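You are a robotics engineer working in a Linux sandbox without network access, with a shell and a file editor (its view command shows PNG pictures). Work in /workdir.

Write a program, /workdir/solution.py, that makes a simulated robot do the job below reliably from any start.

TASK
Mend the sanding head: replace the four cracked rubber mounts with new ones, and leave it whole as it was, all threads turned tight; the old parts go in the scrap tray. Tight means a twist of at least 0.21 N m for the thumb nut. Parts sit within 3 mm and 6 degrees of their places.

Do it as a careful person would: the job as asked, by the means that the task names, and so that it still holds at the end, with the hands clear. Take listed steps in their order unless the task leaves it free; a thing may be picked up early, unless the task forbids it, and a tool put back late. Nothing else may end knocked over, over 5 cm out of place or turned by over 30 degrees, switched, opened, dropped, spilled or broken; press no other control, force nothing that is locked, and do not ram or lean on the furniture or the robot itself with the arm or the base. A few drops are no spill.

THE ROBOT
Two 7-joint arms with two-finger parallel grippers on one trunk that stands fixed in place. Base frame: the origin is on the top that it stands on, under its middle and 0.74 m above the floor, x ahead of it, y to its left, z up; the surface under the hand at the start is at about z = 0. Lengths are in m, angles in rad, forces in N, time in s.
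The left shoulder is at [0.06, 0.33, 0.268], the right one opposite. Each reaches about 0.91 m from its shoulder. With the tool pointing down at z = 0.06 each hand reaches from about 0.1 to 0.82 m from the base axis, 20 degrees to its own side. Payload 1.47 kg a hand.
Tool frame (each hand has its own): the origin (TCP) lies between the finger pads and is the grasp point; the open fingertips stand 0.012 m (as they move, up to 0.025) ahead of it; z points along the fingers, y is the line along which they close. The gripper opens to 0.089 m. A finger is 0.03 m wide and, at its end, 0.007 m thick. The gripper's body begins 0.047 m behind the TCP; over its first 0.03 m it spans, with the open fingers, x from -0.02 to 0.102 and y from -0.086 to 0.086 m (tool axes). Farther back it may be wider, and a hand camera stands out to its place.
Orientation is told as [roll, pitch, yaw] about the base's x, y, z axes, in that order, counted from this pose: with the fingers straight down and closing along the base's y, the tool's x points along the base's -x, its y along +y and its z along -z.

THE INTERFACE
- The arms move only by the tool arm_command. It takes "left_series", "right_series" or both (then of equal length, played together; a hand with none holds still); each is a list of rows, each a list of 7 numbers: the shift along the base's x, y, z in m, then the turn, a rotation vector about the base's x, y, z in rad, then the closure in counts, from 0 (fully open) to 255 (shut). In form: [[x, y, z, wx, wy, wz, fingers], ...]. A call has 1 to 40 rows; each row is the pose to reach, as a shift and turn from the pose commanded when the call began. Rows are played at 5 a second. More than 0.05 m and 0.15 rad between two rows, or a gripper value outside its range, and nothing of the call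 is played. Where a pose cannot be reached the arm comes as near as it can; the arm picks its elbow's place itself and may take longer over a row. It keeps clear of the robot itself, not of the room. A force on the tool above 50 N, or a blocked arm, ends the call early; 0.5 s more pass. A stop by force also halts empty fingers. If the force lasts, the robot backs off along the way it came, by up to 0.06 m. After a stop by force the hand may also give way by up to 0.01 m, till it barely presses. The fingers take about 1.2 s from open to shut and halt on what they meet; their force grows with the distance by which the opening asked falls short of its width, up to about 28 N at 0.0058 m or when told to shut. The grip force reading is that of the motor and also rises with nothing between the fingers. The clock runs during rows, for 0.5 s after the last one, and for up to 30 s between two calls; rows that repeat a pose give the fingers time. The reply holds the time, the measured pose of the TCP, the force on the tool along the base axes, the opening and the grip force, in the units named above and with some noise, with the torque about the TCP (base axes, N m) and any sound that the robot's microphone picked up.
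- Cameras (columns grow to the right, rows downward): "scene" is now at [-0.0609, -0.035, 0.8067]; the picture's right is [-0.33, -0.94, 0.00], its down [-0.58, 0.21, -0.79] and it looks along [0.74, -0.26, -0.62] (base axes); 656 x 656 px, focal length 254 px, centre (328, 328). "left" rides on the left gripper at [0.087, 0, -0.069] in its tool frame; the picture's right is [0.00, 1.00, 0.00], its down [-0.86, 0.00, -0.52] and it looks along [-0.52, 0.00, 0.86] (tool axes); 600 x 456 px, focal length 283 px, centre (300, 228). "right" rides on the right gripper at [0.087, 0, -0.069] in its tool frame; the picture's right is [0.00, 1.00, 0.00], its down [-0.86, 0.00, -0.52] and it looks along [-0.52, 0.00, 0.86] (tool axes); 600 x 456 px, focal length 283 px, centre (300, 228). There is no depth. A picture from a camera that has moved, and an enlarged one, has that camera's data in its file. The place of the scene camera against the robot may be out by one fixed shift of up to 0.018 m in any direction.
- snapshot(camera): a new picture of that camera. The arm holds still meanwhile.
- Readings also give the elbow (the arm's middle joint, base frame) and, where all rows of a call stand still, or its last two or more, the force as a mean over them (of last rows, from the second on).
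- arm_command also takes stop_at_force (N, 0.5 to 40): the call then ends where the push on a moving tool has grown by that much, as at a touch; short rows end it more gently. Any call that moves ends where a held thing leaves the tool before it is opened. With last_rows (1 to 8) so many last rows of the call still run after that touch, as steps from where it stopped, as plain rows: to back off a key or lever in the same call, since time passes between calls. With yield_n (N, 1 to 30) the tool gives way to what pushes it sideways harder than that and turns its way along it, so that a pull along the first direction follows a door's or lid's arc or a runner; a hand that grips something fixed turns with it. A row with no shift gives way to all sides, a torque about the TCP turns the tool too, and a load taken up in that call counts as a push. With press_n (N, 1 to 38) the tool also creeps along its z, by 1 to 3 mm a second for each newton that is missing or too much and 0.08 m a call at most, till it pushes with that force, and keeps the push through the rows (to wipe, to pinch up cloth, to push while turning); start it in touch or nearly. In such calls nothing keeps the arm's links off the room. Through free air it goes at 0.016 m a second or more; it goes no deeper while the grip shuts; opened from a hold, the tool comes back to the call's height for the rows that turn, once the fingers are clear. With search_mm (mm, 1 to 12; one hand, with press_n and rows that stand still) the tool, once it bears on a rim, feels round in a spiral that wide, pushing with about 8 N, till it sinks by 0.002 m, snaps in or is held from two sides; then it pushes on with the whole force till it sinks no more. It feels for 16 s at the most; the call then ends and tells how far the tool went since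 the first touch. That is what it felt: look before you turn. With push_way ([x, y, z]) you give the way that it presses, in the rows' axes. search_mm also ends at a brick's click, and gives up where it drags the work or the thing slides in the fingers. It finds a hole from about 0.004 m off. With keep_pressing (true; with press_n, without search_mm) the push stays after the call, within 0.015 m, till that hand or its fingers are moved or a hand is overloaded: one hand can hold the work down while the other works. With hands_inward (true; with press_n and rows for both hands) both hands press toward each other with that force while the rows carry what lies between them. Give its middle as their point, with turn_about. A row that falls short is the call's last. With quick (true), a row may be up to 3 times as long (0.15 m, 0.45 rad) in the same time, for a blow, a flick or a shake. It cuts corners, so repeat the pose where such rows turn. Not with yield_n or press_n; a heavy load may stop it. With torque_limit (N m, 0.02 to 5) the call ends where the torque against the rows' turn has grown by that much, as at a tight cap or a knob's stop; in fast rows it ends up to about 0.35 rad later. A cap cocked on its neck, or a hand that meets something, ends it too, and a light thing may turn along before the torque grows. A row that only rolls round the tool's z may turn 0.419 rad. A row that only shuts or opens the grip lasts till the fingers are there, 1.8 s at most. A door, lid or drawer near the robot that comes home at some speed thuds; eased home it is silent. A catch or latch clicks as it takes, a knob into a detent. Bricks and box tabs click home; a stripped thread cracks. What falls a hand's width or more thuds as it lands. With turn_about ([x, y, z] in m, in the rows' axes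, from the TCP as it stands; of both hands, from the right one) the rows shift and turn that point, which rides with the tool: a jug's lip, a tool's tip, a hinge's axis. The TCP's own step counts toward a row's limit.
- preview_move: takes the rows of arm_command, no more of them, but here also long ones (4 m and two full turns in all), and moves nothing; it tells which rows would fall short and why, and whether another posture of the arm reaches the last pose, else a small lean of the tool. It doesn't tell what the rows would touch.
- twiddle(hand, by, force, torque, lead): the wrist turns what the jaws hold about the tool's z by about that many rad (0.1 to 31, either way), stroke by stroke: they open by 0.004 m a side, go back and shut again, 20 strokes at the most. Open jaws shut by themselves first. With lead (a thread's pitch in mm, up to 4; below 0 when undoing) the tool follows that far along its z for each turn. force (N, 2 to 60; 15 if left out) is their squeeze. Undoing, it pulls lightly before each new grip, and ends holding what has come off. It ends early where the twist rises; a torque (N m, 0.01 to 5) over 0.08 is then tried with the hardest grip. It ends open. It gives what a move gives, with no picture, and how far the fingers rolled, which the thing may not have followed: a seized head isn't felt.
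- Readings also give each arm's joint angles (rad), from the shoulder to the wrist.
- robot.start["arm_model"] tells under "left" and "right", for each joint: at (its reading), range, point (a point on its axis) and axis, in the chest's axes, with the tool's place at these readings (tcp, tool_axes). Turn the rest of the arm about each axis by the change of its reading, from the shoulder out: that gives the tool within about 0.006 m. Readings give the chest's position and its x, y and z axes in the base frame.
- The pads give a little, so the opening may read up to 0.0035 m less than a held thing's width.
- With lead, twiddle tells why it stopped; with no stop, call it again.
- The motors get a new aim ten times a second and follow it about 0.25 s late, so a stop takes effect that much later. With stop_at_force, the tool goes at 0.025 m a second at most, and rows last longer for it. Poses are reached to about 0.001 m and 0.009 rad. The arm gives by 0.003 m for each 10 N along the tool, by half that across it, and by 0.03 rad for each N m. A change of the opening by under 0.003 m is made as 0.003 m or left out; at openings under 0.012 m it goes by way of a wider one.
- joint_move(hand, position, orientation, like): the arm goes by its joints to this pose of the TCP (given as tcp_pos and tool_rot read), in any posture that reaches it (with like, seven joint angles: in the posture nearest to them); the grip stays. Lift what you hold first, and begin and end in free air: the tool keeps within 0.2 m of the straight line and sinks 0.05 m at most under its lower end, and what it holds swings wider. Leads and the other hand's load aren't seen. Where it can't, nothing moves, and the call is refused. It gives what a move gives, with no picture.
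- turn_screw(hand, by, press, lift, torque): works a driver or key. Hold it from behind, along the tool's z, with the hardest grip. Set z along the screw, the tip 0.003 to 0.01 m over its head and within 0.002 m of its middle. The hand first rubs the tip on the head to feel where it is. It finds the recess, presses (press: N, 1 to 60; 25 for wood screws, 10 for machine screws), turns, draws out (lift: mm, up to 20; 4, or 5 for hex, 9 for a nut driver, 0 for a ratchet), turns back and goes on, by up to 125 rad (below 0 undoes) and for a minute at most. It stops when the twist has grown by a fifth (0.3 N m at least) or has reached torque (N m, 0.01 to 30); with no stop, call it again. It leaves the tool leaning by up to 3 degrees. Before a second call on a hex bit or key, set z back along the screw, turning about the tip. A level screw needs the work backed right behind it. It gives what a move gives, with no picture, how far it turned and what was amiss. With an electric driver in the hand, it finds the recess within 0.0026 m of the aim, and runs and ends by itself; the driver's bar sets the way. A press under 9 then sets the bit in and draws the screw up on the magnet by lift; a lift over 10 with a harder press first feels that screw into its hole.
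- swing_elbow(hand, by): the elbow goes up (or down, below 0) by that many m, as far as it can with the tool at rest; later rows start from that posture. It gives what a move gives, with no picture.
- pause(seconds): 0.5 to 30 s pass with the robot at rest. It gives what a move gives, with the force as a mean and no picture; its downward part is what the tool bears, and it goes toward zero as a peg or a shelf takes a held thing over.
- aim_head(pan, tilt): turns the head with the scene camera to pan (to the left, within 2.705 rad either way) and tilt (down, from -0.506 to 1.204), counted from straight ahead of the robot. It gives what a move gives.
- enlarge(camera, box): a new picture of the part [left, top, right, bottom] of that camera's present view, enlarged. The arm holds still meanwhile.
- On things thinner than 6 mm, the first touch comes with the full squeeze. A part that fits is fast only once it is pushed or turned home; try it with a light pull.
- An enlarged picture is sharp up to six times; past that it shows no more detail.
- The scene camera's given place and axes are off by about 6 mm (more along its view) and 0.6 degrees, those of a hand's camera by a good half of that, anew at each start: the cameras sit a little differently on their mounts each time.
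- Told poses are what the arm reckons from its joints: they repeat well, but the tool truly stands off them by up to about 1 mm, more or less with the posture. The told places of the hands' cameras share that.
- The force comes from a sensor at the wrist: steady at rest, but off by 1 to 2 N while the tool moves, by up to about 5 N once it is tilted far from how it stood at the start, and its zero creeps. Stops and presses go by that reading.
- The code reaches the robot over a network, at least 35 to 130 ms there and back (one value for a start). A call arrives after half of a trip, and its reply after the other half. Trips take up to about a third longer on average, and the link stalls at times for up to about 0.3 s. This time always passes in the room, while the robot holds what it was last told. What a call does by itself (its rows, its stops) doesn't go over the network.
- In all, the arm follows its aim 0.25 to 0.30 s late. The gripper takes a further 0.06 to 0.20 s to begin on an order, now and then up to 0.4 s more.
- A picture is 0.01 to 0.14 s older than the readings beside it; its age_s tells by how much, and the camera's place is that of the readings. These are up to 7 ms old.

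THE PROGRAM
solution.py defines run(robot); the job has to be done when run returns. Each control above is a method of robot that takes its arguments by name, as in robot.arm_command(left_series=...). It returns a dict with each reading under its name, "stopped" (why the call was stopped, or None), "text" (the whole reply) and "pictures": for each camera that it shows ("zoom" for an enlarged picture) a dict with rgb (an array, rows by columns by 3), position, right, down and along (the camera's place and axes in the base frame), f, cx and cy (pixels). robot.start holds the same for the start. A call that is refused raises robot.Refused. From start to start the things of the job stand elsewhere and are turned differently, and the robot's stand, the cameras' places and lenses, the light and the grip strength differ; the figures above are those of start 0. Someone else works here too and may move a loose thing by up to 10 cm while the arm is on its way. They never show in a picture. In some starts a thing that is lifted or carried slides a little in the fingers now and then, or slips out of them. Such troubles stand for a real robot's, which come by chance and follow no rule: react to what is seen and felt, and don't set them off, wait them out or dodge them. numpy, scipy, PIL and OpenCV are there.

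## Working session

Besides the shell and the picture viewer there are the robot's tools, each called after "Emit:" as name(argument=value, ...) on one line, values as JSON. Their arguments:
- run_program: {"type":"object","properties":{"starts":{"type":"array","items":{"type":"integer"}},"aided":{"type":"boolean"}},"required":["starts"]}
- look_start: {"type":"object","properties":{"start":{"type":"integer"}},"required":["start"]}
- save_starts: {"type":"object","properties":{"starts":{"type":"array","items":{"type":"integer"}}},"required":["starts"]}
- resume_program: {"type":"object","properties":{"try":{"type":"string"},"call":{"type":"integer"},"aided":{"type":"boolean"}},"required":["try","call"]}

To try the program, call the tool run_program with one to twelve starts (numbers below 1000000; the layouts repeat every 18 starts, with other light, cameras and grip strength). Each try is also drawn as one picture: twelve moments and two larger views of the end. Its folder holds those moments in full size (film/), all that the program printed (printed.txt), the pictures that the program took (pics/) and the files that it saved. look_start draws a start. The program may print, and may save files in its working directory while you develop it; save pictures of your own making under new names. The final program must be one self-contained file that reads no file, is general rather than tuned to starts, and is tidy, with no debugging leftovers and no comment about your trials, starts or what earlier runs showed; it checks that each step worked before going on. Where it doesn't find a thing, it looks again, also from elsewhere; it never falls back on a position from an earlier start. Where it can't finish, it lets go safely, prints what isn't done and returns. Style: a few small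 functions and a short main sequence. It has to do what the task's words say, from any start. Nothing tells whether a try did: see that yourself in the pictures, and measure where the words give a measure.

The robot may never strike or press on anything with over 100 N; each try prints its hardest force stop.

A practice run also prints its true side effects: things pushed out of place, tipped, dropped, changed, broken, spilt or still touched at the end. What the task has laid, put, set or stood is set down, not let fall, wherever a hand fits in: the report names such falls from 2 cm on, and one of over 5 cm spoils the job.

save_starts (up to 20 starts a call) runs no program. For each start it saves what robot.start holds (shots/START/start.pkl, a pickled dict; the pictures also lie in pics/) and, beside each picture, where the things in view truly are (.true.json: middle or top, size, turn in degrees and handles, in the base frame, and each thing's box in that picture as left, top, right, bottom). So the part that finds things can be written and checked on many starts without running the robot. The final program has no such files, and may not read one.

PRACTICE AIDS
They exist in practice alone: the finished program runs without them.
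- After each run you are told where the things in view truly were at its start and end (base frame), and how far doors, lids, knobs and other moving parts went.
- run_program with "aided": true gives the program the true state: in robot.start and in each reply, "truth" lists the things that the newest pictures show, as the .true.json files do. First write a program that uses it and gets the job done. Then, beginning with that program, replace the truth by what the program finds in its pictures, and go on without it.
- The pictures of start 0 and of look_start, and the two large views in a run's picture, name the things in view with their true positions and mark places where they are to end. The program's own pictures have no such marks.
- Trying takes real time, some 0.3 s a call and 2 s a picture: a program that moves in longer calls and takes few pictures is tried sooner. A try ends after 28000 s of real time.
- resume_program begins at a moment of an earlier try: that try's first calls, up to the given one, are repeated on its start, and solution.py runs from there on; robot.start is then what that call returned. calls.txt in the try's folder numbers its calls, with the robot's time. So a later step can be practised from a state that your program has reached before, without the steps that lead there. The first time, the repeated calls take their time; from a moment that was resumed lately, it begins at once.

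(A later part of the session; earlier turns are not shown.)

```bash
cd /workdir && sed -n 330,700p dev/main.py
```

```text
        if self.position[2] < TRAVEL_Z - 0.005:
            self.level(TRAVEL_Z)
        if any(self.tilt):
            self.tilt = 0, 0
            self.go(self.position)
        over = np.array([*position[:2], max(TRAVEL_Z, position[2])])
        for _ in range(12 if self.reaches(over) else 0):
            self.mind_elbow(over)
            start, turn = self.position, self.unwound(over, yaw) - self.angles[2]
            share = 1 / max(1, np.ceil(apart(over, start) / LEG), np.ceil(abs(turn) / 1.7)) if self.by_wall else 1
            if not self.go(start + share * (over - start), self.angles[2] + share * turn):
                self.go(start)
                break
            if share == 1:
                if (position[2] >= TRAVEL_Z or self.go(position)) and apart(self.position, position) < within:
                    return
                break
        raise Unfinished('the arm is blocked or out of reach')

    def lean(self):
        return -self.mirror * turned(self.read('elbow') - self.shoulder, -self.bearing(self.position))[1]

    def swing(self, by):
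        self.note(self.robot.swing_elbow(hand=self.side, by=float(by)))

    def mind_elbow(self, goal):
        """A low elbow meets the trunk; by the wall, an upright one can rise into a shelf or fall toward the wall."""
        self.turn_elbow_inward()
        if self.by_wall and self.lean() < (0.13 if apart(goal, self.shoulder) > 0.32 else 0.21):
            self.swing(-0.03)
        elif abs(self.lean()) > 0.245:
            self.swing(max(0.02, 0.45 - self.read('elbow')[2]))

    def turn_elbow_inward(self):
        """An elbow that has to pass over the shoulder does so with the arm turned well away from the wall."""
        if not self.by_wall or self.lean() >= 0.015 or apart(self.position, self.shoulder) > EASY_REACH:
            return
        swivel, lift = self.read('joint angles')[:2]
        postures = np.array(ELBOW_ROUND[1 if lift > 0.05 else 0 if swivel > 0.5 else 2:])
        self.level(max(self.position[2], HIGH_Z))
        station = self.position if len(postures) == 1 else self.shoulder + turned([0.5, 0, HIGH_Z], -0.5)
        postures[:, 0] -= self.bearing(station)
        for posture in postures:
            self.note(self.robot.joint_move(hand=self.side, position=station.tolist(), like=posture.tolist(),
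                                            orientation=[0, 0, float(wrapped(self.bearing(station) + np.pi))]))
            if self.reply['stopped']:
                break
        if self.lean() < 0.015:
            raise Unfinished('the elbow cannot be kept clear of the wall')

    def jaws(self, opening):
        self.opening = opening
        self.play(np.zeros((1, 6)), trust=0)

    def grasp(self, thing, askew=False):
        self.held, self.widths = thing, (0.003, WIDE_OPEN) if askew else thing.kind.width * np.array([0.75, 1.15])
        self.jaws(0)

    def let_go(self, opening):
        self.held = None
        self.jaws(opening)

    def press(self, force, **options):
        return self.play(np.zeros((2 if options else 10, 6)), trust=1, press_n=force, **options)

    def twiddle(self, by, **options):
        """Turns a nut, with the first stroke in the middle of the wrist's range."""
        self.go(self.position, self.angles[2] + np.sign(by) * np.pi / 2 - self.mirror * self.read('joint angles')[6])
        text = self.note(self.robot.twiddle(hand=self.side, by=by, lead=float(np.sign(by)) * THREAD_PITCH, **options))
        self.opening = float(self.read('width'))
        return text

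    def look(self, point=None, radius=1.0):
        """A view from the hand at rest, enlarged round the point if one is given."""
        self.note(self.robot.pause(seconds=0.5), trust=0)
        frame = rotation(self.read('tool_rot')).apply(self.camera)
        frame[0] += self.read('tcp_pos')
        if point is None:
            picture = self.robot.snapshot(camera=self.side)['pictures'][self.side]
        else:
            size, ray = np.array(self.lens['rgb'].shape[1::-1]), frame[1:] @ (point - frame[0])
            half = size * np.clip(self.lens['f'] * radius / ray[2] / size[1], 1 / 12, 1 / 2)
            middle = np.clip(size / 2 + self.lens['f'] * ray[:2] / ray[2], half, size - half)
            box = [int(round(edge)) for edge in np.r_[middle - half, middle + half]]
            picture = self.robot.enlarge(camera=self.side, box=box)['pictures']['zoom']
        if self.gains is None:
            self.gains = white_balance(picture)
        return View(picture, 0 if self.gains is None else self.gains, frame, self.fix)

    def open_fingers(self):
        yaw = self.angles[2]
        return [Thing(FINGER, self.position + turned([0, y, 0.05], yaw), yaw) for y in (-0.068, 0.068)]


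# ---------------------------------------------------------------- finding room

def opening_for(kind, askew=False):
    return min(kind.length + 0.028, WIDE_OPEN) if askew else kind.width + (0.026 if kind.name == 'pad' else 0.014)


def hand_boxes(kind, askew=False):
    """The open hand as boxes round the tool point: back, front, half width, underside."""
    half = opening_for(kind, askew) / 2
    return [(-0.015, 0.015, half + 0.008, -0.025), (-0.018, 0.018, half + 0.016, -0.015),
            (-0.02, 0.02, half + 0.03, 0.01), (-0.02, 0.02, half + 0.042, 0.025),
            (-0.102, 0.02, 0.05, 0.047), (-0.02, 0.02, 0.086, 0.047), (-0.102, 0.058, 0.06, 0.078)]


def laden_hand_boxes(kind):
    return hand_boxes(kind) + [(-kind.length / 2, kind.length / 2, kind.width / 2, -0.1)]


def slanted_hand_boxes(kind):
    """The further room that the hand needs to stand a thing on its end."""
    end, floor = kind.length / 2, -kind.height - kind.grip
    return [(0, end + 0.1, 0.09, floor + 0.02), (0, end + 0.16, 0.07, floor + 0.04),
            (0, end + 0.27, 0.09, floor + 0.09),
            (-end - 0.12, 0, 0.07, floor + (0.052 if kind.name == 'pad' else 0.016))]


def ease(hand, cloud, position, yaw, boxes):
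    """How well a pose suits the hand: its gap to the obstacles, up to 0.02 m, less what is awkward for the arm."""
    x, y, z = turned(cloud[cloud[:, 2] > position[2] - FINGERTIP - 0.001] - position, -yaw).T
    gap = min(np.max([back - x, x - front, abs(y) - half, 2 * (under - z)], 0).min(initial=0.02)
              for back, front, half, under in boxes)
    reach = apart(position, hand.shoulder)
    strain = max(0, (0.36 if hand.by_wall else 0.33) - reach, reach - EASY_REACH)
    return 2 * gap - 0.2 * strain - (abs(hand.wrist_turn(position, yaw)) > 2.4 or not hand.reaches(position))


class Bench:
    """What is known of the workplace: the head, the things, and where the green bench and the grey top lie bare."""
    STEP = 0.005

    def __init__(self, head, views, idle_hand):
        self.head, self.idle_hand, self.things = head, idle_hand, []
        self.cells = head.point(lattice(0.55, 0.4, self.STEP)) * FLAT
        u, v, _ = np.moveaxis(head.local(self.cells), -1, 0)
        self.green, grey = (self.opened(np.max([view.shows(colour, self.cells) for view in views], 0) > 0.9)
                            for colour in ('green', 'slate'))
        hull = cv2.convexHull(cv2.findNonZero(self.green.astype('u1')))
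        outline = cv2.fillConvexPoly(np.zeros(u.shape, 'u1'), hull, 1) > 0
        self.inland = v - v[outline].min()
        before_bench = (u < u[outline].min()) & (self.inland > 0) & (v < 0.2)
        self.grey = grey & before_bench & (apart(self.cells, 0) > 0.2)
        self.ground = outline | before_bench & (apart(self.cells, 0) > 0.12)
        self.clutter = ~self.green & (outline | (v > 0) & (u > u[outline].min())) & ((abs(u) > 0.1) | (abs(v) > 0.08))

    def tint(self, views):
        """The gains that give the grey top its true, faintly blue colour, by which it differs from steel."""
        colours = np.vstack([view.sample(view.rgb, self.cells)[self.grey & (view.shows('slate', self.cells) > 0.9)]
                             for view in views])
        return TOP_GREY / np.median(colours / colours[:, 1:2], 0) if len(colours) > 100 else 1

    @staticmethod
    def opened(mask):
        return cv2.morphologyEx(mask.astype('u1'), cv2.MORPH_OPEN, np.ones((3, 3))) > 0

    def at(self, grid, points):
        index = np.round(self.head.local(points)[..., :2] / self.STEP).astype(int) + np.array(grid.shape) // 2
        index = np.clip(index, 0, np.array(grid.shape) - 1)
        return grid[index[..., 0], index[..., 1]]

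    def seat(self, kind, u=0.0, v=0.0):
        yaw = self.head.yaw + (np.pi / 2 if kind in (OLD, NEW) else np.pi)
        return Thing(kind, self.head.point([u, v, kind.seat - PAD.seat]), yaw, loose=False)

    def add(self, thing):
        self.things.append(thing)
        return thing

    def obstacles(self, but=None):
        """Points on the tops of all that the hand must keep off; clutter of unknown shape counts as tall."""
        fixed = [lattice(0.086, 0.038, 0.01) + CARRIER_TOP * UP, lattice(0.07, 0.055, 0.01) + 0.008 * UP,
                 lattice(0.012, 0.03, 0.01) + [0, 0.065, 0.07], lattice(0.014, 0.014, 0.007) + 0.1 * UP,
                 SPINDLE_TOP * UP]
        clouds = [self.head.point(points - PAD.seat * UP) for points in fixed]
        clouds += [self.idle_hand + lattice(0.05, 0.05, 0.01), self.cells[::2, ::2][self.clutter[::2, ::2]] + 0.27 * UP]
        for thing in set(self.things) - {but}:
            kind = thing.kind
            top = rim(thing)[0] if kind is TRAY else lattice(kind.length / 2, kind.width / 2, 0.008)
            clouds.append(thing.point(top))
            if thing.loose and kind in (PAD, PLATE):  # room for the fingers that will fetch it
                clouds.append(thing.point(lattice(0.012, kind.width / 2 + 0.016, 0.008)))
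        return np.vstack([cloud.reshape(-1, 3) for cloud in clouds])

    def parking_place(self, hand, kind, but=None, for_tipping=False):
        """A bare spot near the head with room for the hand. The plate goes to the far end, which leaves more room."""
        free = ~np.any([thing.covers(self.cells) for thing in self.things if thing.loose and thing is not but], 0)
        margin = self.STEP * np.max([cv2.distanceTransform((bare & free).astype('u1'), cv2.DIST_L2, 3)
                                     for bare in (self.green, self.grey)], 0)
        reach = apart(self.cells, hand.shoulder)
        from_idle_hand = apart(np.linspace(self.head.top, self.cells, 12), self.idle_hand).min(0)
        roomy = (margin > kind.width / 2 + 0.012) & (reach > 0.24) & (reach < 0.66) & (from_idle_hand > 0.17)
        cloud, footprint = self.obstacles(but), lattice(kind.length / 2, kind.width / 2, 0.01)
        boxes = laden_hand_boxes(kind) + (slanted_hand_boxes(kind) if for_tipping else [])
        tall = cloud[cloud[:, 2] > TRAVEL_Z]

        def yaws(spot):
            if for_tipping:  # the hand leans across the arm, and never back toward the wall
                across = np.pi * np.array([0.35, 0.5, 0.65])
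                return hand.bearing(spot) + (across if hand.by_wall else np.r_[across, -across])
            return self.head.yaw + np.pi * np.array([1, 0.5, 1.5, 0.85, 1.15])

        def room(place):
            edge = self.at(margin, place.point(footprint)).min()
            return -1 if edge < 0.008 else (ease(hand, cloud, place.top + kind.grip * UP, place.yaw, boxes)
                                            + 0.2 * min(edge, 0.04))

        def merit(place):
            return (room(place) + 0.17 * apart(tall, place.top).min(initial=0.18)
                    + 0.05 * min(self.at(self.inland, place.top), 0.12)
                    - 0.04 * apart(place.top, self.head.top) - 0.004 * abs(hand.wrist_turn(place.top, place.yaw))
                    - 0.01 * (kind.colour == STEEL and self.at(self.grey, place.top))
                    + 0.07 * (kind is PLATE) * apart(place.top, hand.shoulder))
        best = max((Thing(kind, spot + kind.height * UP, yaw) for spot in self.cells[::3, ::3][roomy[::3, ::3]]
                    for yaw in yaws(spot)), key=merit, default=None)
        if best is None or room(best) < -0.03:
            raise Unfinished(f'there is no room to put the {kind.name} down')
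        return best


# ---------------------------------------------------------------- first look

def guess_head(robot):
    """Where the pad, or failing that the middle of the bench, shows in the first pictures."""
    views = [View(picture, gains, camera_frame(picture)) for picture in robot.start['pictures'].values()
             if (gains := white_balance(picture)) is not None]
    floor = lattice(0.8, 0.8, 0.01)
    green = [floor[(view.shows('green', floor) > 0.9) & (apart(floor, 0) < 0.75)] for view in views]
    if not sum(map(len, green)):
        raise Unfinished('the bench is not in view')
    middle = Thing(PAD, np.median(np.vstack(green), 0) + PAD.seat * UP)
    pad, score = match(views, middle, 0.3)
    return pad if score > 0.2 else middle


def find_head(hand, guess):
    """Finds the pad from above, then measures it from three sides, which also tells how the camera truly sits."""
    bearing = hand.bearing(guess.top)
    hand.turn_elbow_inward()
    hand.level(0.305)
    hand.mind_elbow(guess.top)
    hand.go(guess.top * FLAT + 0.305 * UP)
    for shift in ((0, 0, 0), (0.1, 0, 0), (0, 0.1, 0), (0, -0.1, 0)):
        hand.travel(guess.top * FLAT + 0.3 * UP + turned(shift, bearing), bearing + np.pi)
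        hand.gains = None
        views = [hand.look()]
        head, score = match(views, guess, 0.25)
        if score > 0.5:
            break
    else:
        raise Unfinished('the sanding head was not found')
    head.yaw = bearing + wrapped(head.yaw - bearing, np.pi)
    for u, turn in ((0, 1.5), (0, 1), (-0.04, 0.5), (0.05, 0.5)):
        hand.travel(head.point([u, 0, 0.065]), head.yaw + turn * np.pi)
        views.append(hand.look())
    if fit(views[1:], head, (0.012, 0.005, 0.002), hand.fix) < 0.5:
        raise Unfinished('the sanding head could not be measured')
    return head, views


def stand_aside(hand):
    """Takes the idle hand back to its own side, unless it is the one by the wall."""
    if not hand.by_wall and hand.position[1] > -0.17:
        hand.go(hand.shoulder + [0.46, 0.16, hand.position[2]])


# ---------------------------------------------------------------- the job

class Job:
    def __init__(self, robot):
        guess = guess_head(robot)
        self.hand, self.idle = (Hand(robot, side) for side in ('left', 'right')[::1 if guess.top[1] > 0 else -1])
        self.guess, self.bench, self.spare_mounts, self.blocked = guess, None, [], []

    def survey(self):
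        stand_aside(self.idle)
        head, views = find_head(self.hand, self.guess)
        views += [self.look_over(head, *pose) for pose in BENCH_VIEWS]
        bench = self.bench = Bench(head, views, self.idle.position)
        self.hand.gains *= bench.tint(views)
        self.tray, self.block = (bench.add(match(views, Thing(kind, head.top * FLAT + 0.016 * UP), 0.4)[0])
                                 for kind in (TRAY, BLOCK))
        self.tray.top[2] = TRAY.height
        bench.clutter = bench.opened(bench.clutter & ~self.tray.covers(bench.cells, 0.03)
                                     & ~self.block.covers(bench.cells, 0.03))
        self.parts = {kind: bench.add(bench.seat(kind)) for kind in (PAD, NUT, WASHER, PLATE)}
        self.old_mounts = [bench.add(bench.seat(OLD, *hole)) for hole in MOUNT_HOLES]
        self.locate(self.tray)
        self.find_spares()

    def look_over(self, head, u, v, turn):
        self.hand.travel(head.point([u, v, 0.13]), head.yaw + turn * np.pi)
        return self.hand.look()

    def look_down(self, thing):
        """Brings the camera straight over the thing, with a long thing lying across the picture."""
        def station(yaw):
            return thing.top * FLAT + turned([0.08 - 0.4 * thing.kind.width, 0, 0], yaw) + height * UP
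        hand, cloud, height = self.hand, self.bench.obstacles(), max(TRAVEL_Z, thing.top[2] + 0.08)
        yaws = thing.yaw + np.pi * (np.arange(0, 2, 0.25) if thing.round else np.array([0.5, 1.5]))
        yaw = max(yaws, key=lambda yaw: ease(hand, cloud, station(yaw), yaw, hand_boxes(thing.kind))
                  - 0.002 * abs(wrapped(yaw - hand.angles[2])))
        reach = apart(station(yaw), hand.shoulder)
        hand.travel(hand.shoulder + turned([np.clip(reach, 0.27, 0.66), 0, height], hand.bearing(station(yaw))), yaw,
                    within=0.06)
        return hand.look(thing.top, 0.02 + 0.6 * thing.kind.length)

    def spot(self, thing, least=0.8):
        """Measures the thing at or near its place; the view that showed it, or None."""
        for _ in range(3):
            view = self.look_down(thing)
            found, score, share = measure(view, thing)
            if score < 0.4:
                return None
            settled = apart(found.top, thing.top) < 0.012 and abs(found.yaw - thing.yaw) < 0.3
            thing.move_to(found)
            if settled:
                return view if share > 0.4 or score > least else None
        return None

    def locate(self, thing):
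        return self.spot(thing, 0.7) or self.search(thing, thing)

    def within_reach(self, points):
        bench, reach = self.bench, apart(points, self.hand.shoulder)
        clear = cv2.dilate(bench.clutter.astype('u1'), np.ones((7, 7))) == 0
        under_head = bench.head.covers(points, 0.015) & (points[..., 2] < CARRIER_TOP / 2)
        return bench.at(bench.ground & clear, points) & ~under_head & (reach > 0.14) & (reach < 0.76)

    def likenesses(self, view, outline, thing, middle, reach):
        """What is most like the outline in a view: on the bench within reach of the middle, and on the head."""
        bench, kind = self.bench, outline.kind
        twins = [other for other in bench.things if other is not thing and other.kind.colour == kind.colour]
        for other in twins + self.hand.open_fingers():
            view.hide(other)
        areas = [(middle, kind.height, reach)] + [(bench.head.top, kind.seat, 0.09)] * bool(kind.seat)
        return [match([view], Thing(kind, point * FLAT + z * UP, outline.yaw), radius, self.within_reach)
                for point, z, radius in areas]

    def confirm(self, outline, finds, least):
        """Moves the outline to the first of the best finds that a close look bears out; that view, or None."""
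        for found, score in sorted(finds, key=lambda find: -find[1])[:4]:
            outline.move_to(found)
            with suppress(Unfinished):
                if score > 0.3 and (view := self.spot(outline, least)) and self.within_reach(outline.top):
                    return view
        return None

    def search(self, outline, thing):
        """Looks for the outline of a thing that fell or was moved: round its last place, then all over."""
        head, last, finds = self.bench.head, thing.top * FLAT, []
        self.hand.level(HIGH_Z)
        self.hand.jaws(WIDE_OPEN)
        with suppress(Unfinished):
            finds += self.likenesses(self.look_down(Thing(SURROUNDINGS, last + 0.15 * UP)), outline, thing, last, 0.15)
        if view := self.confirm(outline, finds, 0.8):
            return view
        for pose in BENCH_VIEWS + [(0.0, -0.05, 1.5), (0.1, -0.05, 1)]:
            finds += self.likenesses(self.look_over(head, *pose), outline, thing, head.top, 0.55)
        if view := self.confirm(outline, finds, 0.4):
            return view
        raise Unfinished(f'the {outline.kind.name} was not found')

    def sound(self, point, yaw):
        """The height of what lies at the point, felt with the shut fingers."""
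        hand, over = self.hand, point * FLAT + max(TRAVEL_Z, point[2] + FINGERTIP + 0.02) * UP
        hand.level(max(hand.position[2], over[2]))
        hand.jaws(0)
        hand.travel(over, yaw)
```

```bash
cd /workdir && sed -n 700,1030p dev/main.py
```

```text
        hand.travel(over, yaw)
        hand.feel(point * FLAT + FINGERTIP * UP)
        return hand.position[2] - FINGERTIP

    def find_spares(self):
        view = self.locate(self.block)
        self.bench.things = [thing for thing in self.bench.things if thing not in self.spare_mounts]
        self.spare_mounts = []
        for _ in MOUNT_HOLES:
            mount, score = match([view], Thing(NEW, self.block.top + (NEW.height - STUD) * UP, self.block.yaw), 0.1,
                                 self.block.covers)
            if score > 0.35:
                view.hide(mount)
                self.spare_mounts.append(self.bench.add(mount))

    def next_spare(self, mount):
        """Lets the mount be one of those on the block. False if one is missing there."""
        self.find_spares()
        if len(self.spare_mounts) + sum(thing.kind is NEW and not thing.loose for thing in self.bench.things) < 4:
            return False
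        self.bench.things.remove(self.spare_mounts[-1])
        mount.move_to(self.spare_mounts.pop())
        return True

    def grip_yaw(self, thing, top, outline=None):
        def merit(yaw):
            failures = sum(apart(at, top) < 0.01 and abs(wrapped(yaw - tried)) < 0.7 for at, tried in self.blocked)
            return (ease(self.hand, cloud, top + thing.kind.grip * UP, yaw, boxes)
                    - 0.002 * abs(yaw - thing.yaw) - 0.03 * failures)
        cloud, boxes = self.bench.obstacles(but=thing), hand_boxes(thing.kind, askew=bool(outline))
        return max(thing.yaw + (outline or thing).turns(15), key=merit)

    def pick(self, thing):
        hand, kind = self.hand, thing.kind
        if thing.loose and not self.spot(thing):
            raise Lost(f'the {kind.name} is not where it was left')
        yaw = self.grip_yaw(thing, thing.top) if thing.loose else thing.yaw
        grip = thing.top + kind.grip * UP
        hand.travel(grip * FLAT + TRAVEL_Z * UP, yaw)
        hand.jaws(opening_for(kind))
        hand.go(thing.top + (FINGERTIP + 0.01) * UP, yaw, step=0.01, stop_at_force=10)
        if hand.feel(grip, 6):
            if hand.position[2] > grip[2] + 0.003:
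                self.blocked.append((grip, yaw))
                raise Lost(f'the hand does not get round the {kind.name}')
            hand.level(hand.position[2] + 0.001)
        if kind is NUT and apart(thing.top, self.bench.head.top) < 0.005:
            self.undo_nut(grip)
        hand.grasp(thing)
        if thing.loose and kind in (PAD, PLATE):
            self.check_grip(thing)
        hand.level(hand.position[2] + 0.012, step=0.004)
        thing.loose = True
        if kind in (PLATE, WASHER) and thing.top[2] > CARRIER_TOP:  # these would jam on the spindle if hurried
            hand.level(SPINDLE_TOP + kind.height + kind.grip + 0.004, step=0.004)
        hand.level(TRAVEL_Z)

    def check_grip(self, thing):
        """A long thing that was moved at the last moment may be held off its middle."""
        view = self.hand.look()
        found, score = match([view], thing, 0.08)
        fit([view], found, (0.006, 0.002))
        if score < 0.4 or abs(found.local(self.hand.position)[0]) > 0.006:
            raise Lost(f'the {thing.kind.name} is not held by its middle')

    def undo_nut(self, grip):
        """Turns the nut back until it follows a light pull."""
        hand = self.hand
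        for _ in range(6):
            if 'come off' in hand.twiddle(-25):
                return
            height = min(hand.position[2], grip[2] + THREAD_LENGTH)
            hand.level(height)
            hand.jaws(0)
            hand.level(height + 0.003, step=0.001)
            if hand.read('tcp_pos')[2] > height + 0.002:
                return
            hand.level(height)
            hand.jaws(opening_for(NUT))
        raise Unfinished('the nut does not come off')

    def release(self, thing, place):
        hand = self.hand
        thing.move_to(place)
        hand.let_go(max(opening_for(place.kind), hand.read('width') + 0.01))
        hand.level(hand.position[2] + 0.03, step=0.015)

    def set_down(self, place):
        rest = place.top + place.kind.grip * UP
        self.hand.travel(rest + 0.04 * UP, place.yaw)
        if not self.hand.feel(rest - 0.02 * UP) or self.hand.position[2] > rest[2] + FINGERTIP:
            raise Unfinished(f'the place for the {place.kind.name} is not clear')
        self.release(self.hand.held, place)

    def scrap(self, spot):
        mount = self.hand.held
        self.locate(self.tray)
        top = self.tray.point([*spot, TRAY_FLOOR + mount.kind.height - TRAY.height])
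        self.set_down(Thing(mount.kind, top, self.grip_yaw(mount, top)))
        if not self.spot(mount):  # it may have rolled over in the tray
            mount.move_to(self.aligned(OUTLINES[OLD], mount))

    def insert(self, seat):
        """Lowers the held part onto its seat, feeling round for the holes where it comes to rest too high."""
        hand, kind = self.hand, seat.kind
        home = seat.top + kind.grip * UP
        entry = {NEW: STUD, PLATE: 0.028, WASHER: 0.018, NUT: 0.012, PAD: 0.02}[kind]
        rests_at = home[2] + (THREAD_LENGTH + 0.001 if kind is NUT else 0)
        hand.travel(home + (entry + 0.01) * UP, seat.yaw)
        hand.heard = ''
        hand.feel(home - 0.004 * UP)
        if kind is PAD:
            hand.press(25)
        for width in (4, 4, 8):
            if hand.position[2] < rests_at + 0.0015:
                break
            hand.press(25 if kind is PAD else 8, search_mm=width)
        thing = hand.held
        if kind is NUT and hand.position[2] < home[2] + 0.003:
            hand.level(TRAVEL_Z, step=0.005)
            self.tip_over(thing)
            raise Lost('the nut was upside down and slid past the thread')
        if kind is NUT:
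            self.tighten_nut(home)
        self.release(thing, seat)
        if not self.sits_home(seat) or kind is PAD and not self.snaps_in(seat):
            thing.loose = True
            raise Lost(f'the {kind.name} does not sit in its place')

    def tighten_nut(self, home):
        """Works in single strokes, since a wrist at the end of its range drives the elbow aside."""
        self.hand.held = None
        for _ in range(24):
            if 'torque asked for' in self.hand.twiddle(3, torque=NUT_TWIST):
                return
            self.hand.go(home + 0.002 * UP, step=0.003, stop_at_force=6)
        raise Unfinished('the nut does not come tight')

    def sits_home(self, seat):
        """Touches the top of a fitted part, beside the spindle, to tell its height."""
        touch = seat.point([0, 0, STUD] if seat.kind is NEW else [0.021, 0, 0])
        return -0.0035 < self.sound(touch, seat.yaw) - touch[2] < 0.0022

    def snaps_in(self, seat):
        """Presses the pad down from above unless it has been heard to snap in already."""
        if 'snap' not in self.hand.heard:
            self.sound(seat.top, seat.yaw)
            self.hand.press(30)
        return 'snap' in self.hand.heard

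    def recover(self, thing):
        """Finds a part whose place is not known and lays it right. An old mount is just taken as it lies."""
        kind = thing.kind
        if kind is NEW and self.next_spare(thing) and self.spot(thing):
            return
        if kind is WASHER and self.bench.head.covers(thing.top) and self.sits_home(self.bench.seat(kind)):
            thing.move_to(self.bench.seat(kind))  # back on the spindle, where it cannot be told from the plate by eye
            return
        outline = Thing(OUTLINES.get(kind, kind), thing.top, thing.yaw)
        self.search(outline, thing)
        thing.move_to(outline)
        height = self.sound(*self.touch_pose(thing))
        if not 0.003 < height < thing.top[2] + kind.length + 0.02:
            raise Lost(f'the {kind.name} cannot be touched from above')
        thing.top[2] = height - STUD * (kind in (OLD, NEW))
        if kind in (PLATE, WASHER, NUT) and abs(height - kind.height) < 0.009:
            self.slide_clear(thing)
        outline.move_to(thing)
        if not self.spot(thing):
            self.grab(thing, outline)
            if kind is not OLD:
                self.lay_flat(self.bench.parking_place(self.hand, kind, thing))
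            if kind in (NEW, PAD) and not self.spot(thing):
                self.grab(thing, self.aligned(TIPPING[kind][0], thing))
                self.tip_over(thing)

    def touch_pose(self, thing):
        """The point on top of a thing, and the yaw, with the most room for the shut hand."""
        cloud, boxes = self.bench.obstacles(but=thing), hand_boxes(STUD_END)
        poses = [(thing.point([along, 0, 0]), thing.yaw + turn) for turn in np.radians(np.arange(0, 360, 30))
                 for along in ([0] if thing.round else [0.04, -0.04, 0.065, -0.065])]
        return max(poses, key=lambda pose: ease(self.hand, cloud, pose[0] + FINGERTIP * UP, pose[1], boxes)
                   - apart(pose[0], thing.top) / 2)

    def slide_clear(self, thing):
        """With the fingertips resting on a flat part, slides it out to where the open hand fits round it."""
        def room(shift):
            return max(ease(hand, cloud, thing.top + shift + kind.grip * UP, thing.yaw + turn, laden_hand_boxes(kind))
                       for turn in thing.turns(30))
        hand, kind, cloud = self.hand, thing.kind, self.bench.obstacles(but=thing)
        outline = thing.point(rim(thing)[0])
        shifts = [shift for shift in lattice(0.08, 0.08, 0.02).reshape(-1, 3)
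                  if self.bench.at(self.bench.ground, outline + shift).all() and hand.reaches(hand.position + shift)]
        shift = max(shifts, key=lambda shift: room(shift) - 0.15 * apart(shift, 0), default=0 * UP)
        if room(0 * UP) < min(0, room(shift)):
            hand.go(hand.position + shift, step=0.004, press_n=10, trust=1)
            thing.top += shift

    def grab(self, thing, outline):
        """Takes a part that lies askew."""
        hand = self.hand
        thing.move_to(outline)
        hand.travel(thing.top * FLAT + HIGH_Z * UP, self.grip_yaw(thing, thing.top, outline))
        hand.jaws(opening_for(thing.kind, askew=True))
        if hand.feel(thing.top * FLAT + max(thing.top[2] + thing.kind.grip - 0.01, FINGERTIP + 0.001) * UP, 6):
            hand.level(hand.position[2] + 0.001)
        hand.grasp(thing, askew=True)
        if not hand.level(HIGH_Z, step=0.005, stop_at_force=15):
            raise Lost(f'the {thing.kind.name} is caught')

    def lay_flat(self, place):
        """Presses the held part down on a bare place, aslant if it may have stood on its edge."""
        hand = self.hand
        hand.travel(place.top * FLAT + HIGH_Z * UP, place.yaw)
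        if hand.read('width') < 0.7 * place.kind.width:
            hand.tilt = np.copysign(0.6, np.sin(place.yaw - hand.bearing(place.top))), 0
        elif place.kind in (NUT, WASHER):
            hand.tilt = 0, 0.6
        hand.level(HIGH_Z)
        hand.feel(place.top * FLAT, 4 if place.kind in (NUT, WASHER) else 10)
        self.release(hand.held, place)

    def aligned(self, shape, place):
        """The shape, measured afresh where it was just put down."""
        outline = Thing(shape, place.top * FLAT + shape.height * UP, place.yaw)
        if not self.spot(outline, 0.4):
            raise Lost(f'the {shape.name} is not where it was left')
        return outline

    def tip_over(self, thing):
        """Takes the held part to a place with room for a slanted hand, and tips it over there by quarter turns."""
        shape, turns = TIPPING[thing.kind]
        hand, place = self.hand, self.bench.parking_place(self.hand, shape, thing, for_tipping=True)
        (self.set_down if thing.kind is NUT else self.lay_flat)(place)
        thing.move_to(self.aligned(shape, place))
        over = thing.top * FLAT + HIGH_Z * UP
        for heights, (ahead, up), slant in turns:
            hand.travel(over + turned([ahead, 0, 0], thing.yaw), thing.yaw)
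            hand.jaws(opening_for(thing.kind))
            self.reach_aslant(hand.position, slant, heights[0] + up, 6)
            hand.grasp(thing)
            hand.level(HIGH_Z, step=0.02)
            self.reach_aslant(over - turned([up, 0, 0], thing.yaw), slant - np.pi / 2, heights[1] + ahead - 0.015, 3)
            hand.let_go(opening_for(thing.kind) + 0.005)
            hand.level(HIGH_Z, step=0.02)
        thing.top[2] = thing.kind.height

    def reach_aslant(self, over, slant, z, force):
        self.hand.tilt = 0, slant
        if not (self.hand.go(over) and self.hand.level(z + 0.045)):
            raise Unfinished('the hand cannot be tilted here')
        self.hand.feel(over * FLAT + z * UP, force)

    def transfer(self, thing, deliver, *where):
        for _ in range(6):
            try:
                if thing.lost:
                    self.recover(thing)
                    thing.lost = False
                if not self.hand.held:
                    self.pick(thing)
                return deliver(*where)
            except Lost as loss:
                trouble, thing.lost = loss, thing.loose or thing.kind is OLD
                self.hand.let_go(opening_for(thing.kind))
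        raise Unfinished(trouble)

    def take_apart(self):
        places = {kind: self.bench.add(self.bench.parking_place(self.hand, kind)) for kind in (PLATE, PAD, WASHER, NUT)}
        for kind, part in self.parts.items():
            self.bench.things.remove(places[kind])
            self.transfer(part, self.set_down, places[kind])

    def scrap_old_mounts(self):
        for mount, spot in zip(self.old_mounts, SCRAP_SPOTS):
            self.transfer(mount, self.scrap, spot)

    def fit_new_mounts(self):
        for hole in MOUNT_HOLES:
            mount = self.bench.add(Thing(NEW, self.block.top))
            mount.lost = not self.next_spare(mount)
            self.transfer(mount, self.insert, self.bench.seat(NEW, *hole))

    def put_together(self):
        for kind in (PLATE, WASHER, NUT, PAD):
            self.transfer(self.parts[kind], self.insert, self.bench.seat(kind))

    def check_and_withdraw(self):
        pad, seat, (u, v, turn) = self.parts[PAD], self.bench.seat(PAD), BENCH_VIEWS[0]
        if not self.spot(pad) or apart(pad.top, seat.top) > 0.003 or abs(pad.yaw - seat.yaw) > np.radians(6):
            raise Unfinished('the pad does not sit as it did')
        self.hand.travel(self.bench.head.point([u, v, 0.13]), self.bench.head.yaw + turn * np.pi)
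        self.hand.jaws(WIDE_OPEN)

    def stand_clear(self):
        hand = self.hand
        with suppress(Unfinished):
            if hand.held:
                place = self.bench.parking_place(hand, hand.held.kind, hand.held)
                hand.travel(place.top * FLAT + HIGH_Z * UP, place.yaw)
        with suppress(Lost):
            if hand.held:
                hand.feel(hand.position * FLAT)
                hand.let_go(opening_for(hand.held.kind))
        hand.level(max(hand.position[2], HIGH_Z))


def run(robot):
    job = None
    steps = [Job.survey, Job.take_apart, Job.scrap_old_mounts, Job.fit_new_mounts, Job.put_together,
             Job.check_and_withdraw]
    try:
        job = Job(robot)
        while steps:
            steps[0](job)
            steps.pop(0)
    except (Unfinished, robot.Refused) as trouble:
        print(f'Stopped: {trouble}. Not done:', ', '.join(step.__name__.replace('_', ' ') for step in steps))
    if job:
        job.stand_clear()
```

```bash
cd /workdir && cat dev/wrap.py; cat build.sh; cat dev/x_drop3.py; cat ev.py; cat f.sh
```

```text
# ======== development wrapper
import builtins, pickle, traceback, time as _time
np.set_printoptions(precision=4, suppress=True, linewidth=200)
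LOG = open('log.txt', 'w')
TRUTH, DEV = {}, {}
def log(*a):
    builtins.print(*a, file=LOG, flush=True)
def print(*a):
    log('PRINT', *a); builtins.print(*a)
def _short(t):
    return f"{t['name'][:9]} {t['centre']} y{t['yaw']} t{t['tilt']}"
class Cap(BaseException):
    pass
class Spy:
    def __init__(s, robot):
        s._r = robot; s.start = robot.start; s.Refused = robot.Refused; s.n = 0; s.seen = set(); s.last = None; s.pics = []; s.t0 = _time.time(); s.tries = 0
    def __getattr__(s, name):
        f = getattr(s._r, name)
        def call(**kw):
            s.tries += 1
            if s.tries > 1600 or _time.time() - s.t0 > 3000: raise Cap
            try: r = f(**kw)
            except s.Refused as e:
                log('REFUSED', name, e); raise
            s.n += 1
            if name == "preview_move": log(f"  {s.n} preview", r["text"][:150].replace("\n", " ")); return r
            side = next((k[:-7] for k in kw if k.endswith('_series')), kw.get('hand', DEV['job'].hand.side if name == 'pause' else None))
            opts = {k: v for k, v in kw.items() if not k.endswith('_series') and k not in ('hand', 'like', 'position', 'orientation', 'seconds')}
            if side:
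                extra = [l[:170] for l in r['text'].split('\n') if not l.startswith(('time', 'left_', 'right_', 'chest', 'head pan', 'hardest press', 'stops so far')) and 'joints allow' not in l]
                g = lambda k: np.array(r[side + '_' + k]); s.last = {k: r[side + '_' + k] for k in ('tcp_pos', 'tool_rot', 'width')}
                log(f"  {s.n} {name[:7]} t={r['time']} p={g('tcp_pos')} r={g('tool_rot')} F={g('ft_force')} w={g('width')} q={g('joint angles').round(2)}", opts or '', extra or '')
                if name == 'twiddle' and 'keys' not in DEV: DEV['keys'] = 1; log('      T keys', list(r))
            else:
                log(f"  {s.n} {name}")
                h = DEV['job'].hand
                s.pics.append(dict(n=s.n, arm=s.last, truth=r.get('truth'), fix=h.fix.copy(), held=h.held.kind.name if h.held else None))
            if r.get('truth') is not None:
                TRUTH['now'] = [t for t in r['truth'] if 'centre' in t and any(k in t['name'] for k in ('pad', 'nut', 'washer', 'mount', 'tray', 'block')) and 'walnut' not in t['name']]
                new = [_short(t) for t in TRUTH['now'] if _short(t) not in s.seen]
                s.seen.update(new)
                if new: log('      T', '; '.join(new))
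            return r
        return call
NAMES = {'pad': 'sanding pad', 'plate': 'pad plate', 'washer': 'washer', 'nut': 'nut', 'old mount': 'cracked', 'lying mount': 'mount', 'mount': 'mount', 'new mount': 'new rubber', 'tray': 'tray', 'block': 'block'}
def _err(thing):
    c = [t for t in TRUTH.get('now', []) if NAMES[thing.kind.name] in t['name']]
    if not c: return 'no truth'
    t = min(c, key=lambda t: np.linalg.norm(np.array(t['centre'][:2]) - thing.top[:2]))
    return f"err {((thing.top[:2] - t['centre'][:2]) * 1e3).round(1)} yaw {np.degrees(wrapped(thing.yaw - np.radians(t['yaw']), np.pi / 2)) * (not thing.round):.1f} tilt {t['tilt']}"
def _hook(owner, name, before=None, after=None):
    f = owner[name] if isinstance(owner, dict) else getattr(owner, name)
    def g(*a, **k):
        memo = before(*a, **k) if before else None
        try: r = f(*a, **k)
        except Unfinished as e:
            if not getattr(e, 'told', 0): e.told = 1; log('RAISE', type(e).__name__, e, 'in', name)
            raise
        if after: after(r, memo, *a, **k)
        return r
    g.__name__ = name
    if isinstance(owner, dict): owner[name] = g
    else: setattr(owner, name, g)
G = globals()
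_hook(Job, '__init__', before=lambda s, robot: DEV.update(job=s))
_hook(G, 'match', after=lambda r, m, *a, **k: DEV.update(score=r[1]))
_hook(G, 'fit', after=lambda r, m, *a, **k: DEV.update(share=r))
_hook(G, 'find_head', after=lambda r, m, hand, guess: log('head', r[0].top, round(np.degrees(r[0].yaw), 2), _err(r[0]), 'share %.2f' % DEV['share'], 'fix', hand.fix, 'guess off %.3f' % apart(guess.top, r[0].top)))
_hook(Job, 'spot', before=lambda s, t, *a: t.top.copy(), after=lambda r, m, s, t, *a: log('spot' if r else 'NOSPOT', t.kind.name, 'score %.2f share %.2f' % (DEV['score'], DEV['share']), _err(t), 'moved %.1f' % (1e3 * apart(m, t.top))))
_hook(Job, 'search', before=lambda s, t, *a: log('SEARCH', t.kind.name), after=lambda r, m, s, t, *a: log('FOUND', t.kind.name, t.top, _err(t)))
_hook(Job, 'grab', before=lambda s, t, o: log('GRAB', t.kind.name, o.top), after=lambda r, m, s, *a: log('grabbed', s.hand.read('width')))
_hook(Job, 'lay_flat', before=lambda s, p: log('LAY', p.kind.name, p.top))
_hook(Job, 'tip_over', before=lambda s, t, *a: log('TIP', t.kind.name, t.top), after=lambda *a: log('tipped'))

_hook(Job, 'slide_clear', before=lambda s, t: t.top.copy(), after=lambda r, m, s, t: log('SLID', t.kind.name, (t.top - m)[:2], _err(t), 'r %.2f' % apart(m, s.hand.shoulder)))
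_hook(Job, 'find_spares', after=lambda r, m, s: log('spares', len(s.spare_mounts)))
_hook(Job, 'pick', before=lambda s, t: log('pick', t.kind.name))
_hook(Job, 'insert', before=lambda s, t: log('insert', t.kind.name))
_hook(Job, 'set_down', before=lambda s, t, *a: log('set_down', t.kind.name))
_hook(Job, 'transfer')
_hook(G, 'fit', after=lambda r, m, views, t, *a, **k: DEV.update(fitted=t))
_hook(Job, 'check_grip', after=lambda r, m, s, t: log('grip', t.kind.name, 'score %.2f share %.2f' % (DEV['score'], DEV['share']), _err(DEV['fitted']), 'off %.1f' % (1e3 * apart(DEV['fitted'].top, s.hand.position))))
_hook(Job, 'release', before=lambda s, t, p: log('release', p.kind.name, 'dz %.1f' % (1e3 * (s.hand.position[2] - p.top[2] - p.kind.grip))))
_hook(Job, 'sits_home', after=lambda r, m, s, seat: log('home' if r else 'NOTHOME', seat.kind.name, 'dz %.1f' % (1e3 * (s.hand.position[2] - seat.top[2] - FINGERTIP - STUD * (seat.kind.name == 'new mount')))))
_hook(Bench, 'parking_place', after=lambda r, m, s, hand, kind, *a, **k: (log('park', kind.name, s.head.local(r.top)[:2], round(np.degrees(r.yaw - s.head.yaw)), 'r %.2f' % apart(r.top, hand.shoulder)), dev_map(s, r)))
def dev_map(bench, extra):
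    im = np.dstack([bench.grey * 120, bench.green * 160 + bench.grey * 80, bench.grey * 120]).astype('u1')
    bench.things.append(extra); c = bench.obstacles(); bench.things.pop(); i = np.round(bench.head.local(c)[:, :2] / bench.STEP).astype(int) + np.array(im.shape[:2]) // 2
    ok = (i >= 0).all(1) & (i < im.shape[:2]).all(1); im[i[ok, 0], i[ok, 1]] = np.c_[255 - np.minimum(c[ok, 2], .27) * 900, 0 * c[ok, 2], 255 + 0 * c[ok, 2]]
    cv2.imwrite('map.png', cv2.resize(im.transpose(1, 0, 2)[::-1], None, fx=2, fy=2, interpolation=0))
#EXTRA
_run = run
def run(robot):
    spy = DEV['spy'] = Spy(robot)
    try: _run(spy); spy.snapshot(camera=DEV['job'].hand.side)
    except (Exception, Cap): log('CRASH', traceback.format_exc()); builtins.print(traceback.format_exc()[-300:])
    j = DEV['job']
    pickle.dump(dict(pics=spy.pics, head=(j.bench.head.top, j.bench.head.yaw) if j.bench else None, gains=j.hand.gains, fix=j.hand.fix, camera=j.hand.camera), open('dev.pkl', 'wb'))
    log('END calls', spy.n, 'real', round(_time.time() - spy.t0))
#!/bin/bash
# build.sh [extra.py]
cd /workdir; python3 - "$1" <<'P'
import sys
w=open('dev/wrap.py').read()
if sys.argv[1]: w=w.replace('#EXTRA',open(sys.argv[1]).read())
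s=open('dev/main.py').read()+w
compile(s,'solution.py','exec'); open('solution.py','w').write(s)
P
# practice only: opens the fingers in mid-carry to stage a fallen part for the recovery code
import random
DROP = dict(rows=None)
_play = Hand.play
def _dropping_play(s, rows, trust=0.3, **options):
    moving = np.abs(np.asarray(rows)).max() > 1e-6
    if DROP['rows'] is None or not s.held or not moving or options or s.held.kind.name not in DROP['kinds']:
        return _play(s, rows, trust, **options)
    if DROP['rows'] >= len(rows) and not (len(rows) and rows[-1][2] < -0.02):
        DROP['rows'] -= len(rows)
        return _play(s, rows, trust, **options)
    k, DROP['rows'] = min(DROP['rows'], len(rows) - 1), None
    if DROP.get('roll'):
        s.position = s.read('tcp_pos'); s.angles = np.r_[s.read('tool_rot')[:2], s.angles[2]]
        s.level(HIGH_Z); axis = turned([1, 0, 0], s.angles[2]) * DROP['roll']
        _play(s, [[0, 0, 0, *(axis * i / 10)] for i in range(1, 11)], 1)
        log('DROP rolled', s.held.kind.name)
        s.opening = WIDE_OPEN
        return _play(s, np.zeros((1, 6)), 1)
    log('DROP', s.held.kind.name, 'row', k, 'of', len(rows))
    s.opening = s.held.kind.width + 0.008
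    series = [[*map(float, row), 255.0 if i < k else 255 * (1 - s.opening / WIDE_OPEN)] for i, row in enumerate(rows)]
    series += series[-1:] * 3 if len(rows) - k < 4 else []
    reply = s.robot.arm_command(**{s.side + '_series': series})
    reply['text'] += '\nleft the tool'
    return s.note(reply, trust)
Hand.play = _dropping_play
def arm(kinds, lo=3, hi=22, roll=0):
    DROP.update(kinds=kinds, rows=random.randint(lo, hi), roll=roll)
_tr = Job.transfer
def _transfer(s, thing, deliver, *where):
    plan = DROP['plan'](thing)
    if plan: arm([thing.kind.name], **plan)
    _tr(s, thing, deliver, *where)
    if plan: log('DELIVERED', thing.kind.name, 'undropped' * (DROP['rows'] is not None))
    DROP['rows'] = None
Job.transfer = _transfer
def _nothing(s): pass

_count = [0]; _when = set(random.sample(range(2, 16), 3))
def _plan(thing):
    _count[0] += 1
    return dict(lo=3, hi=20) if _count[0] - 1 in _when else None
DROP['plan'] = _plan

"""ev.py runprefix [-v]: unusual events per run"""
import sys,re,glob,numpy as np
verbose='-v' in sys.argv
for d in sorted((d for a in sys.argv[1].split(',') for d in glob.glob(f'runs/{a}*')),key=lambda d:(d[5:8],int(d.split('start')[1]))):
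    out=[]; n='0'; searches=0; errs=[]; homes=[]; step=''; t=''
    for l in open(d+'/log.txt'):
        l=l.rstrip()
        if l.startswith('      T'): continue
        m=re.match(r'  (\d+) ',l)
        if m:
            n=m.group(1); searches+='search_mm' in l
            mm=re.search(r't=(\S+)',l); t=mm.group(1) if mm else t
            m=re.search(r'\[["\'].*\]$',l)
            if not m: continue
            msgs=[x[:110] for x in eval(m.group(0)) if not re.search('changed by as much|fingers rolled|strokes|heard: (pop|snap)$|went since|it sank|come off its|torque asked for|elbow|approached as far as the arm can: row 1$',x)]
            if msgs: out.append(f"{n} [{step}] "+re.search(r'w=\S+',l).group(0)+' '+'; '.join(msgs))
            continue
        w=l.split() or ['']
        if w[0] in ('pick','insert','set_down'): step=l; continue
        if w[0] in('spot','head'):
            m=re.search(r'err \[([^\]]*)\]',l); e=np.linalg.norm(np.array(m.group(1).split(),float)) if m else 0; errs.append(e)
            m=re.search(r'moved (\S+)',l); sc=re.search(r'score (\S+)',l); sh=re.search(r'share (\S+)',l)
            if e<2.5 and (not m or float(m.group(1))<(32 if int(n)<55 else 9 if 'new' in l else 4)) and (not sc or float(sc.group(1))>0.55) and float(sh.group(1))>0.55 and not verbose: continue
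        elif w[0]=='grip':
            if float(w[3])>.6 and not verbose: continue
        elif w[0]=='release':
            if abs(float(w[-1]))<(2.2 if w[1]!='nut' else 4.5) and not verbose: continue
        elif w[0]=='home':
            homes.append(float(w[-1]))
            if abs(homes[-1])<1.6 and not verbose: continue
        elif w[0] in('spares','park') and not verbose: continue
        elif w[0]=='END': out.insert(0,l+f' t={t} searches {searches} homes {len(homes)} err mean %.1f'%np.mean(errs or [0])); continue
        out.append(f'{n} '+l[:150])
    print('==',d[5:],*out[:1]); 
    for o in out[1:int(sys.argv[2]) if len(sys.argv)>2 and sys.argv[2].isdigit() else 12]: print('   ',o)
f () 
{ 
    awk -v a=$2 -v b=$3 '{ if ($1 ~ /^[0-9]+$/) n=$1; if (n>=a && n<=b) print }' runs/$1/log.txt | sed -E 's/t=[0-9.]+ //; s/ +/ /g' | cut -c1-${4:-210}
}
```

```bash
cd /workdir && grep -n "leant" runs/057_start3073/log.txt | cut -c1-330 | head; grep -n "park\|TIP\|tipped" runs/057_start3073/log.txt | head -20; grep -h "^park \(lying\|nut\|pad\)" runs/05[0-7]*/log.txt | grep lying | head -40
```

```text
532:  375 arm_com t=871.5 p=[0.2097 0.1159 0.0988] r=[-0.002  1.051 -0.803] F=[-1.1  0.9 -0.5] w=0.0301 q=[-0.58  1.67  1.36  2.35 -1.    0.68 -0.96]  ['the right forearm leant on something, up to 26 N', 'stopped in row 5 (right hand): the arm was blocked (forearm on something outside); the commanded pose is now the measured one
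44:park plate [-0.01  -0.145] 180 r 0.33
45:park pad [-0.325  0.08 ] 270 r 0.33
46:park washer [-0.43  0.14] 270 r 0.41
47:park nut [-0.505  0.155] 270 r 0.45
456:park new mount [-0.43   0.095] 270 r 0.36
504:TIP new mount [ 0.2372 -0.0036  0.016 ]
505:park lying mount [-0.55  0.17] 1 r 0.48
park lying mount [ 0.02  -0.205] -83 r 0.40
park lying mount [-0.43  0.02] -15 r 0.28
park lying mount [-0.535 -0.175] 5 r 0.43
park lying mount [-0.535 -0.175] 5 r 0.43
park lying mount [-0.55  0.17] 1 r 0.48
```

```bash
cd /workdir && cat dev/offpark.py | head -60; cat dev/offline.py | head -60
```

```text
import sys; sys.path.insert(0,'/workdir/dev')
from offline import *
RUNS={0:'018_start18',1:'018_start37',2:'018_start20',3:'017_start21',4:'018_start22',5:'018_start23',6:'017_start24',7:'017_start25',8:'017_start26',9:'018_start27',10:'017_start28',11:'018_start29',12:'018_start30',13:'018_start31',14:'018_start32',15:'017_start33',16:'018_start34',17:'017_start35'}
class H(M.Hand):
    def __init__(s,side): s.side=side; s.mirror=1 if side=='left' else -1; s.shoulder=np.array([.06,.33*s.mirror,0]); s.angles=np.zeros(3); s.by_wall=side=='left'
def parts(lay):
    D=load(RUNS[lay]); head=M.Thing(M.PAD,*D['head']); views=[]
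    for p in D['pics']:
        if 'zoom' in p['file']: break
        views.append(view(D,p))
    S=pickle.load(open(f'/workdir/shots/{lay}/start.pkl','rb')); side='left' if head.top[1]>0 else 'right'
    idle=np.array(S[('right' if side=='left' else 'left')+'_tcp_pos']); u,v,z=head.local(idle)
    if v<0: idle=head.point([u-.05,min(v,-.45),z])
    T={}
    for p in D['pics'][:12]:
        for t in p['truth']:
            if 'centre' in t: T.setdefault(t['name'],t)
    return D,head,views,side,idle,T
def bench(lay,idle_shift=0):
    D,head,views,side,idle,T=parts(lay)
    b=M.Bench(head,views,idle)
    tr=b.add(M.Thing(M.TRAY,[*T['scrap tray']['centre'][:2],.03],np.radians(T['scrap tray']['yaw'])))
    bl=b.add(M.Thing(M.BLOCK,[*T['spares block']['centre'][:2],.016],np.radians(T['spares block']['yaw']+90)))
    b.clutter=b.opened(b.clutter&~tr.covers(b.cells,.03)&~bl.covers(b.cells,.03))
    for k in (M.PAD,M.NUT,M.WASHER,M.PLATE): b.add(b.seat(k))
    for x in (-.0675,-.0225,.0225,.0675): b.add(M.Thing(M.NEW,bl.point([x,-.02,.024])))
    return b,H(side),tr,bl
def draw(b,hand):
    im=np.dstack([b.grey*120,b.green*160+b.grey*80,b.grey*120]).astype('u1')
    c=b.obstacles(); i=np.round(b.head.local(c)[:,:2]/b.STEP).astype(int)+np.array(im.shape[:2])//2
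    ok=(i>=0).all(1)&(i<im.shape[:2]).all(1); im[i[ok,0],i[ok,1]]=np.c_[255-np.minimum(c[ok,2],.27)*900,0*c[ok,2],255+0*c[ok,2]]
    r=M.apart(b.cells,hand.shoulder); im[(abs(r-.26)<.003)|(abs(r-.43)<.003)]=255
    return im.transpose(1,0,2)[::-1][10:135,:190]
if __name__=='__main__':
    ims=[]
    for lay in map(int,sys.argv[1].split(',')):
        b,hand,tr,bl=bench(lay); out=[]
        for k in [getattr(M,n) for n in sys.argv[2].split(',')]:
            try: p=b.add(b.parking_place(hand,k)); out.append(f"{k.name} {b.head.local(p.top)[:2]} {np.degrees(p.yaw-b.head.yaw):.0f} r{M.apart(p.top,hand.shoulder):.2f} m{1e3*getattr(b,'dev_merit',0):.0f}")
            except M.Unfinished: out.append(k.name+' NONE')
        print(lay,hand.side,'; '.join(out)); im=cv2.resize(draw(b,hand),None,fx=1.7,fy=1.7,interpolation=cv2.INTER_AREA); cv2.putText(im,str(lay),(3,15),0,.5,(0,255,255)); ims.append(im)
    while len(ims)%4: ims.append(ims[0]*0)
    cv2.imwrite('/tmp/m.png',np.vstack([np.hstack(ims[i:i+4]) for i in range(0,len(ims),4)]))
import sys,pickle,glob,json,re,cv2,numpy as np
np.set_printoptions(precision=2,suppress=True,linewidth=200)
def load(run):
    D=pickle.load(open(f'/workdir/runs/{run}/dev.pkl','rb'))
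    fs=[f for f in sorted(glob.glob(f'/workdir/runs/{run}/pics/*.png'),key=lambda f:int(f.split('/')[-1].split('_')[0])) if '/000_' not in f]
    assert len(fs)==len(D['pics']),(len(fs),len(D['pics']))
    for f,p in zip(fs,D['pics']): p['file']=f
    return D
def picture(f):
    j=json.load(open(f[:-4]+'.json')); j['rgb']=cv2.imread(f)[...,::-1].copy()
    return j
sys.path.insert(0,'/workdir/dev')
import main as M
from scipy.spatial.transform import Rotation
def view(D,p):
    if isinstance(p,int): p=[q for q in D['pics'] if q['n']==p][0]
    pic=picture(p['file']); fr=Rotation.from_euler('xyz',p['arm']['tool_rot']).apply(D.get('camera',CAM)); fr[0]+=p['arm']['tcp_pos']
    v=M.View(pic,D.setdefault('gains',M.white_balance(picture(D['pics'][0]['file']))),fr,D['fix']); v.p=p; v.raw=pic['rgb']; return v
CAM=np.array([[-0.087,0,0.0693],[0,1,0],[0.856,0,0.517],[0.517,0,-0.856]])
COL=dict(green=(0,110,0),slate=(120,120,190),neutral=(200,200,200),warm=(200,220,200),glare=(255,255,255),salmon=(250,150,140),red=(255,0,0),wood=(220,190,90),rubber=(255,120,0),brass=(255,255,0),black=(0,255,255))
def labels(v):
    o=np.zeros(v.hsv.shape,'u1')
    for n,c in COL.items():
        o[cv2.inRange(v.hsv,M.COLOURS[n][::2],M.COLOURS[n][1::2])>0]=c
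    return o[...,::-1]
def truth(v,name): return [t for t in v.p['truth'] or [] if name in t['name'] and 'centre' in t]
```

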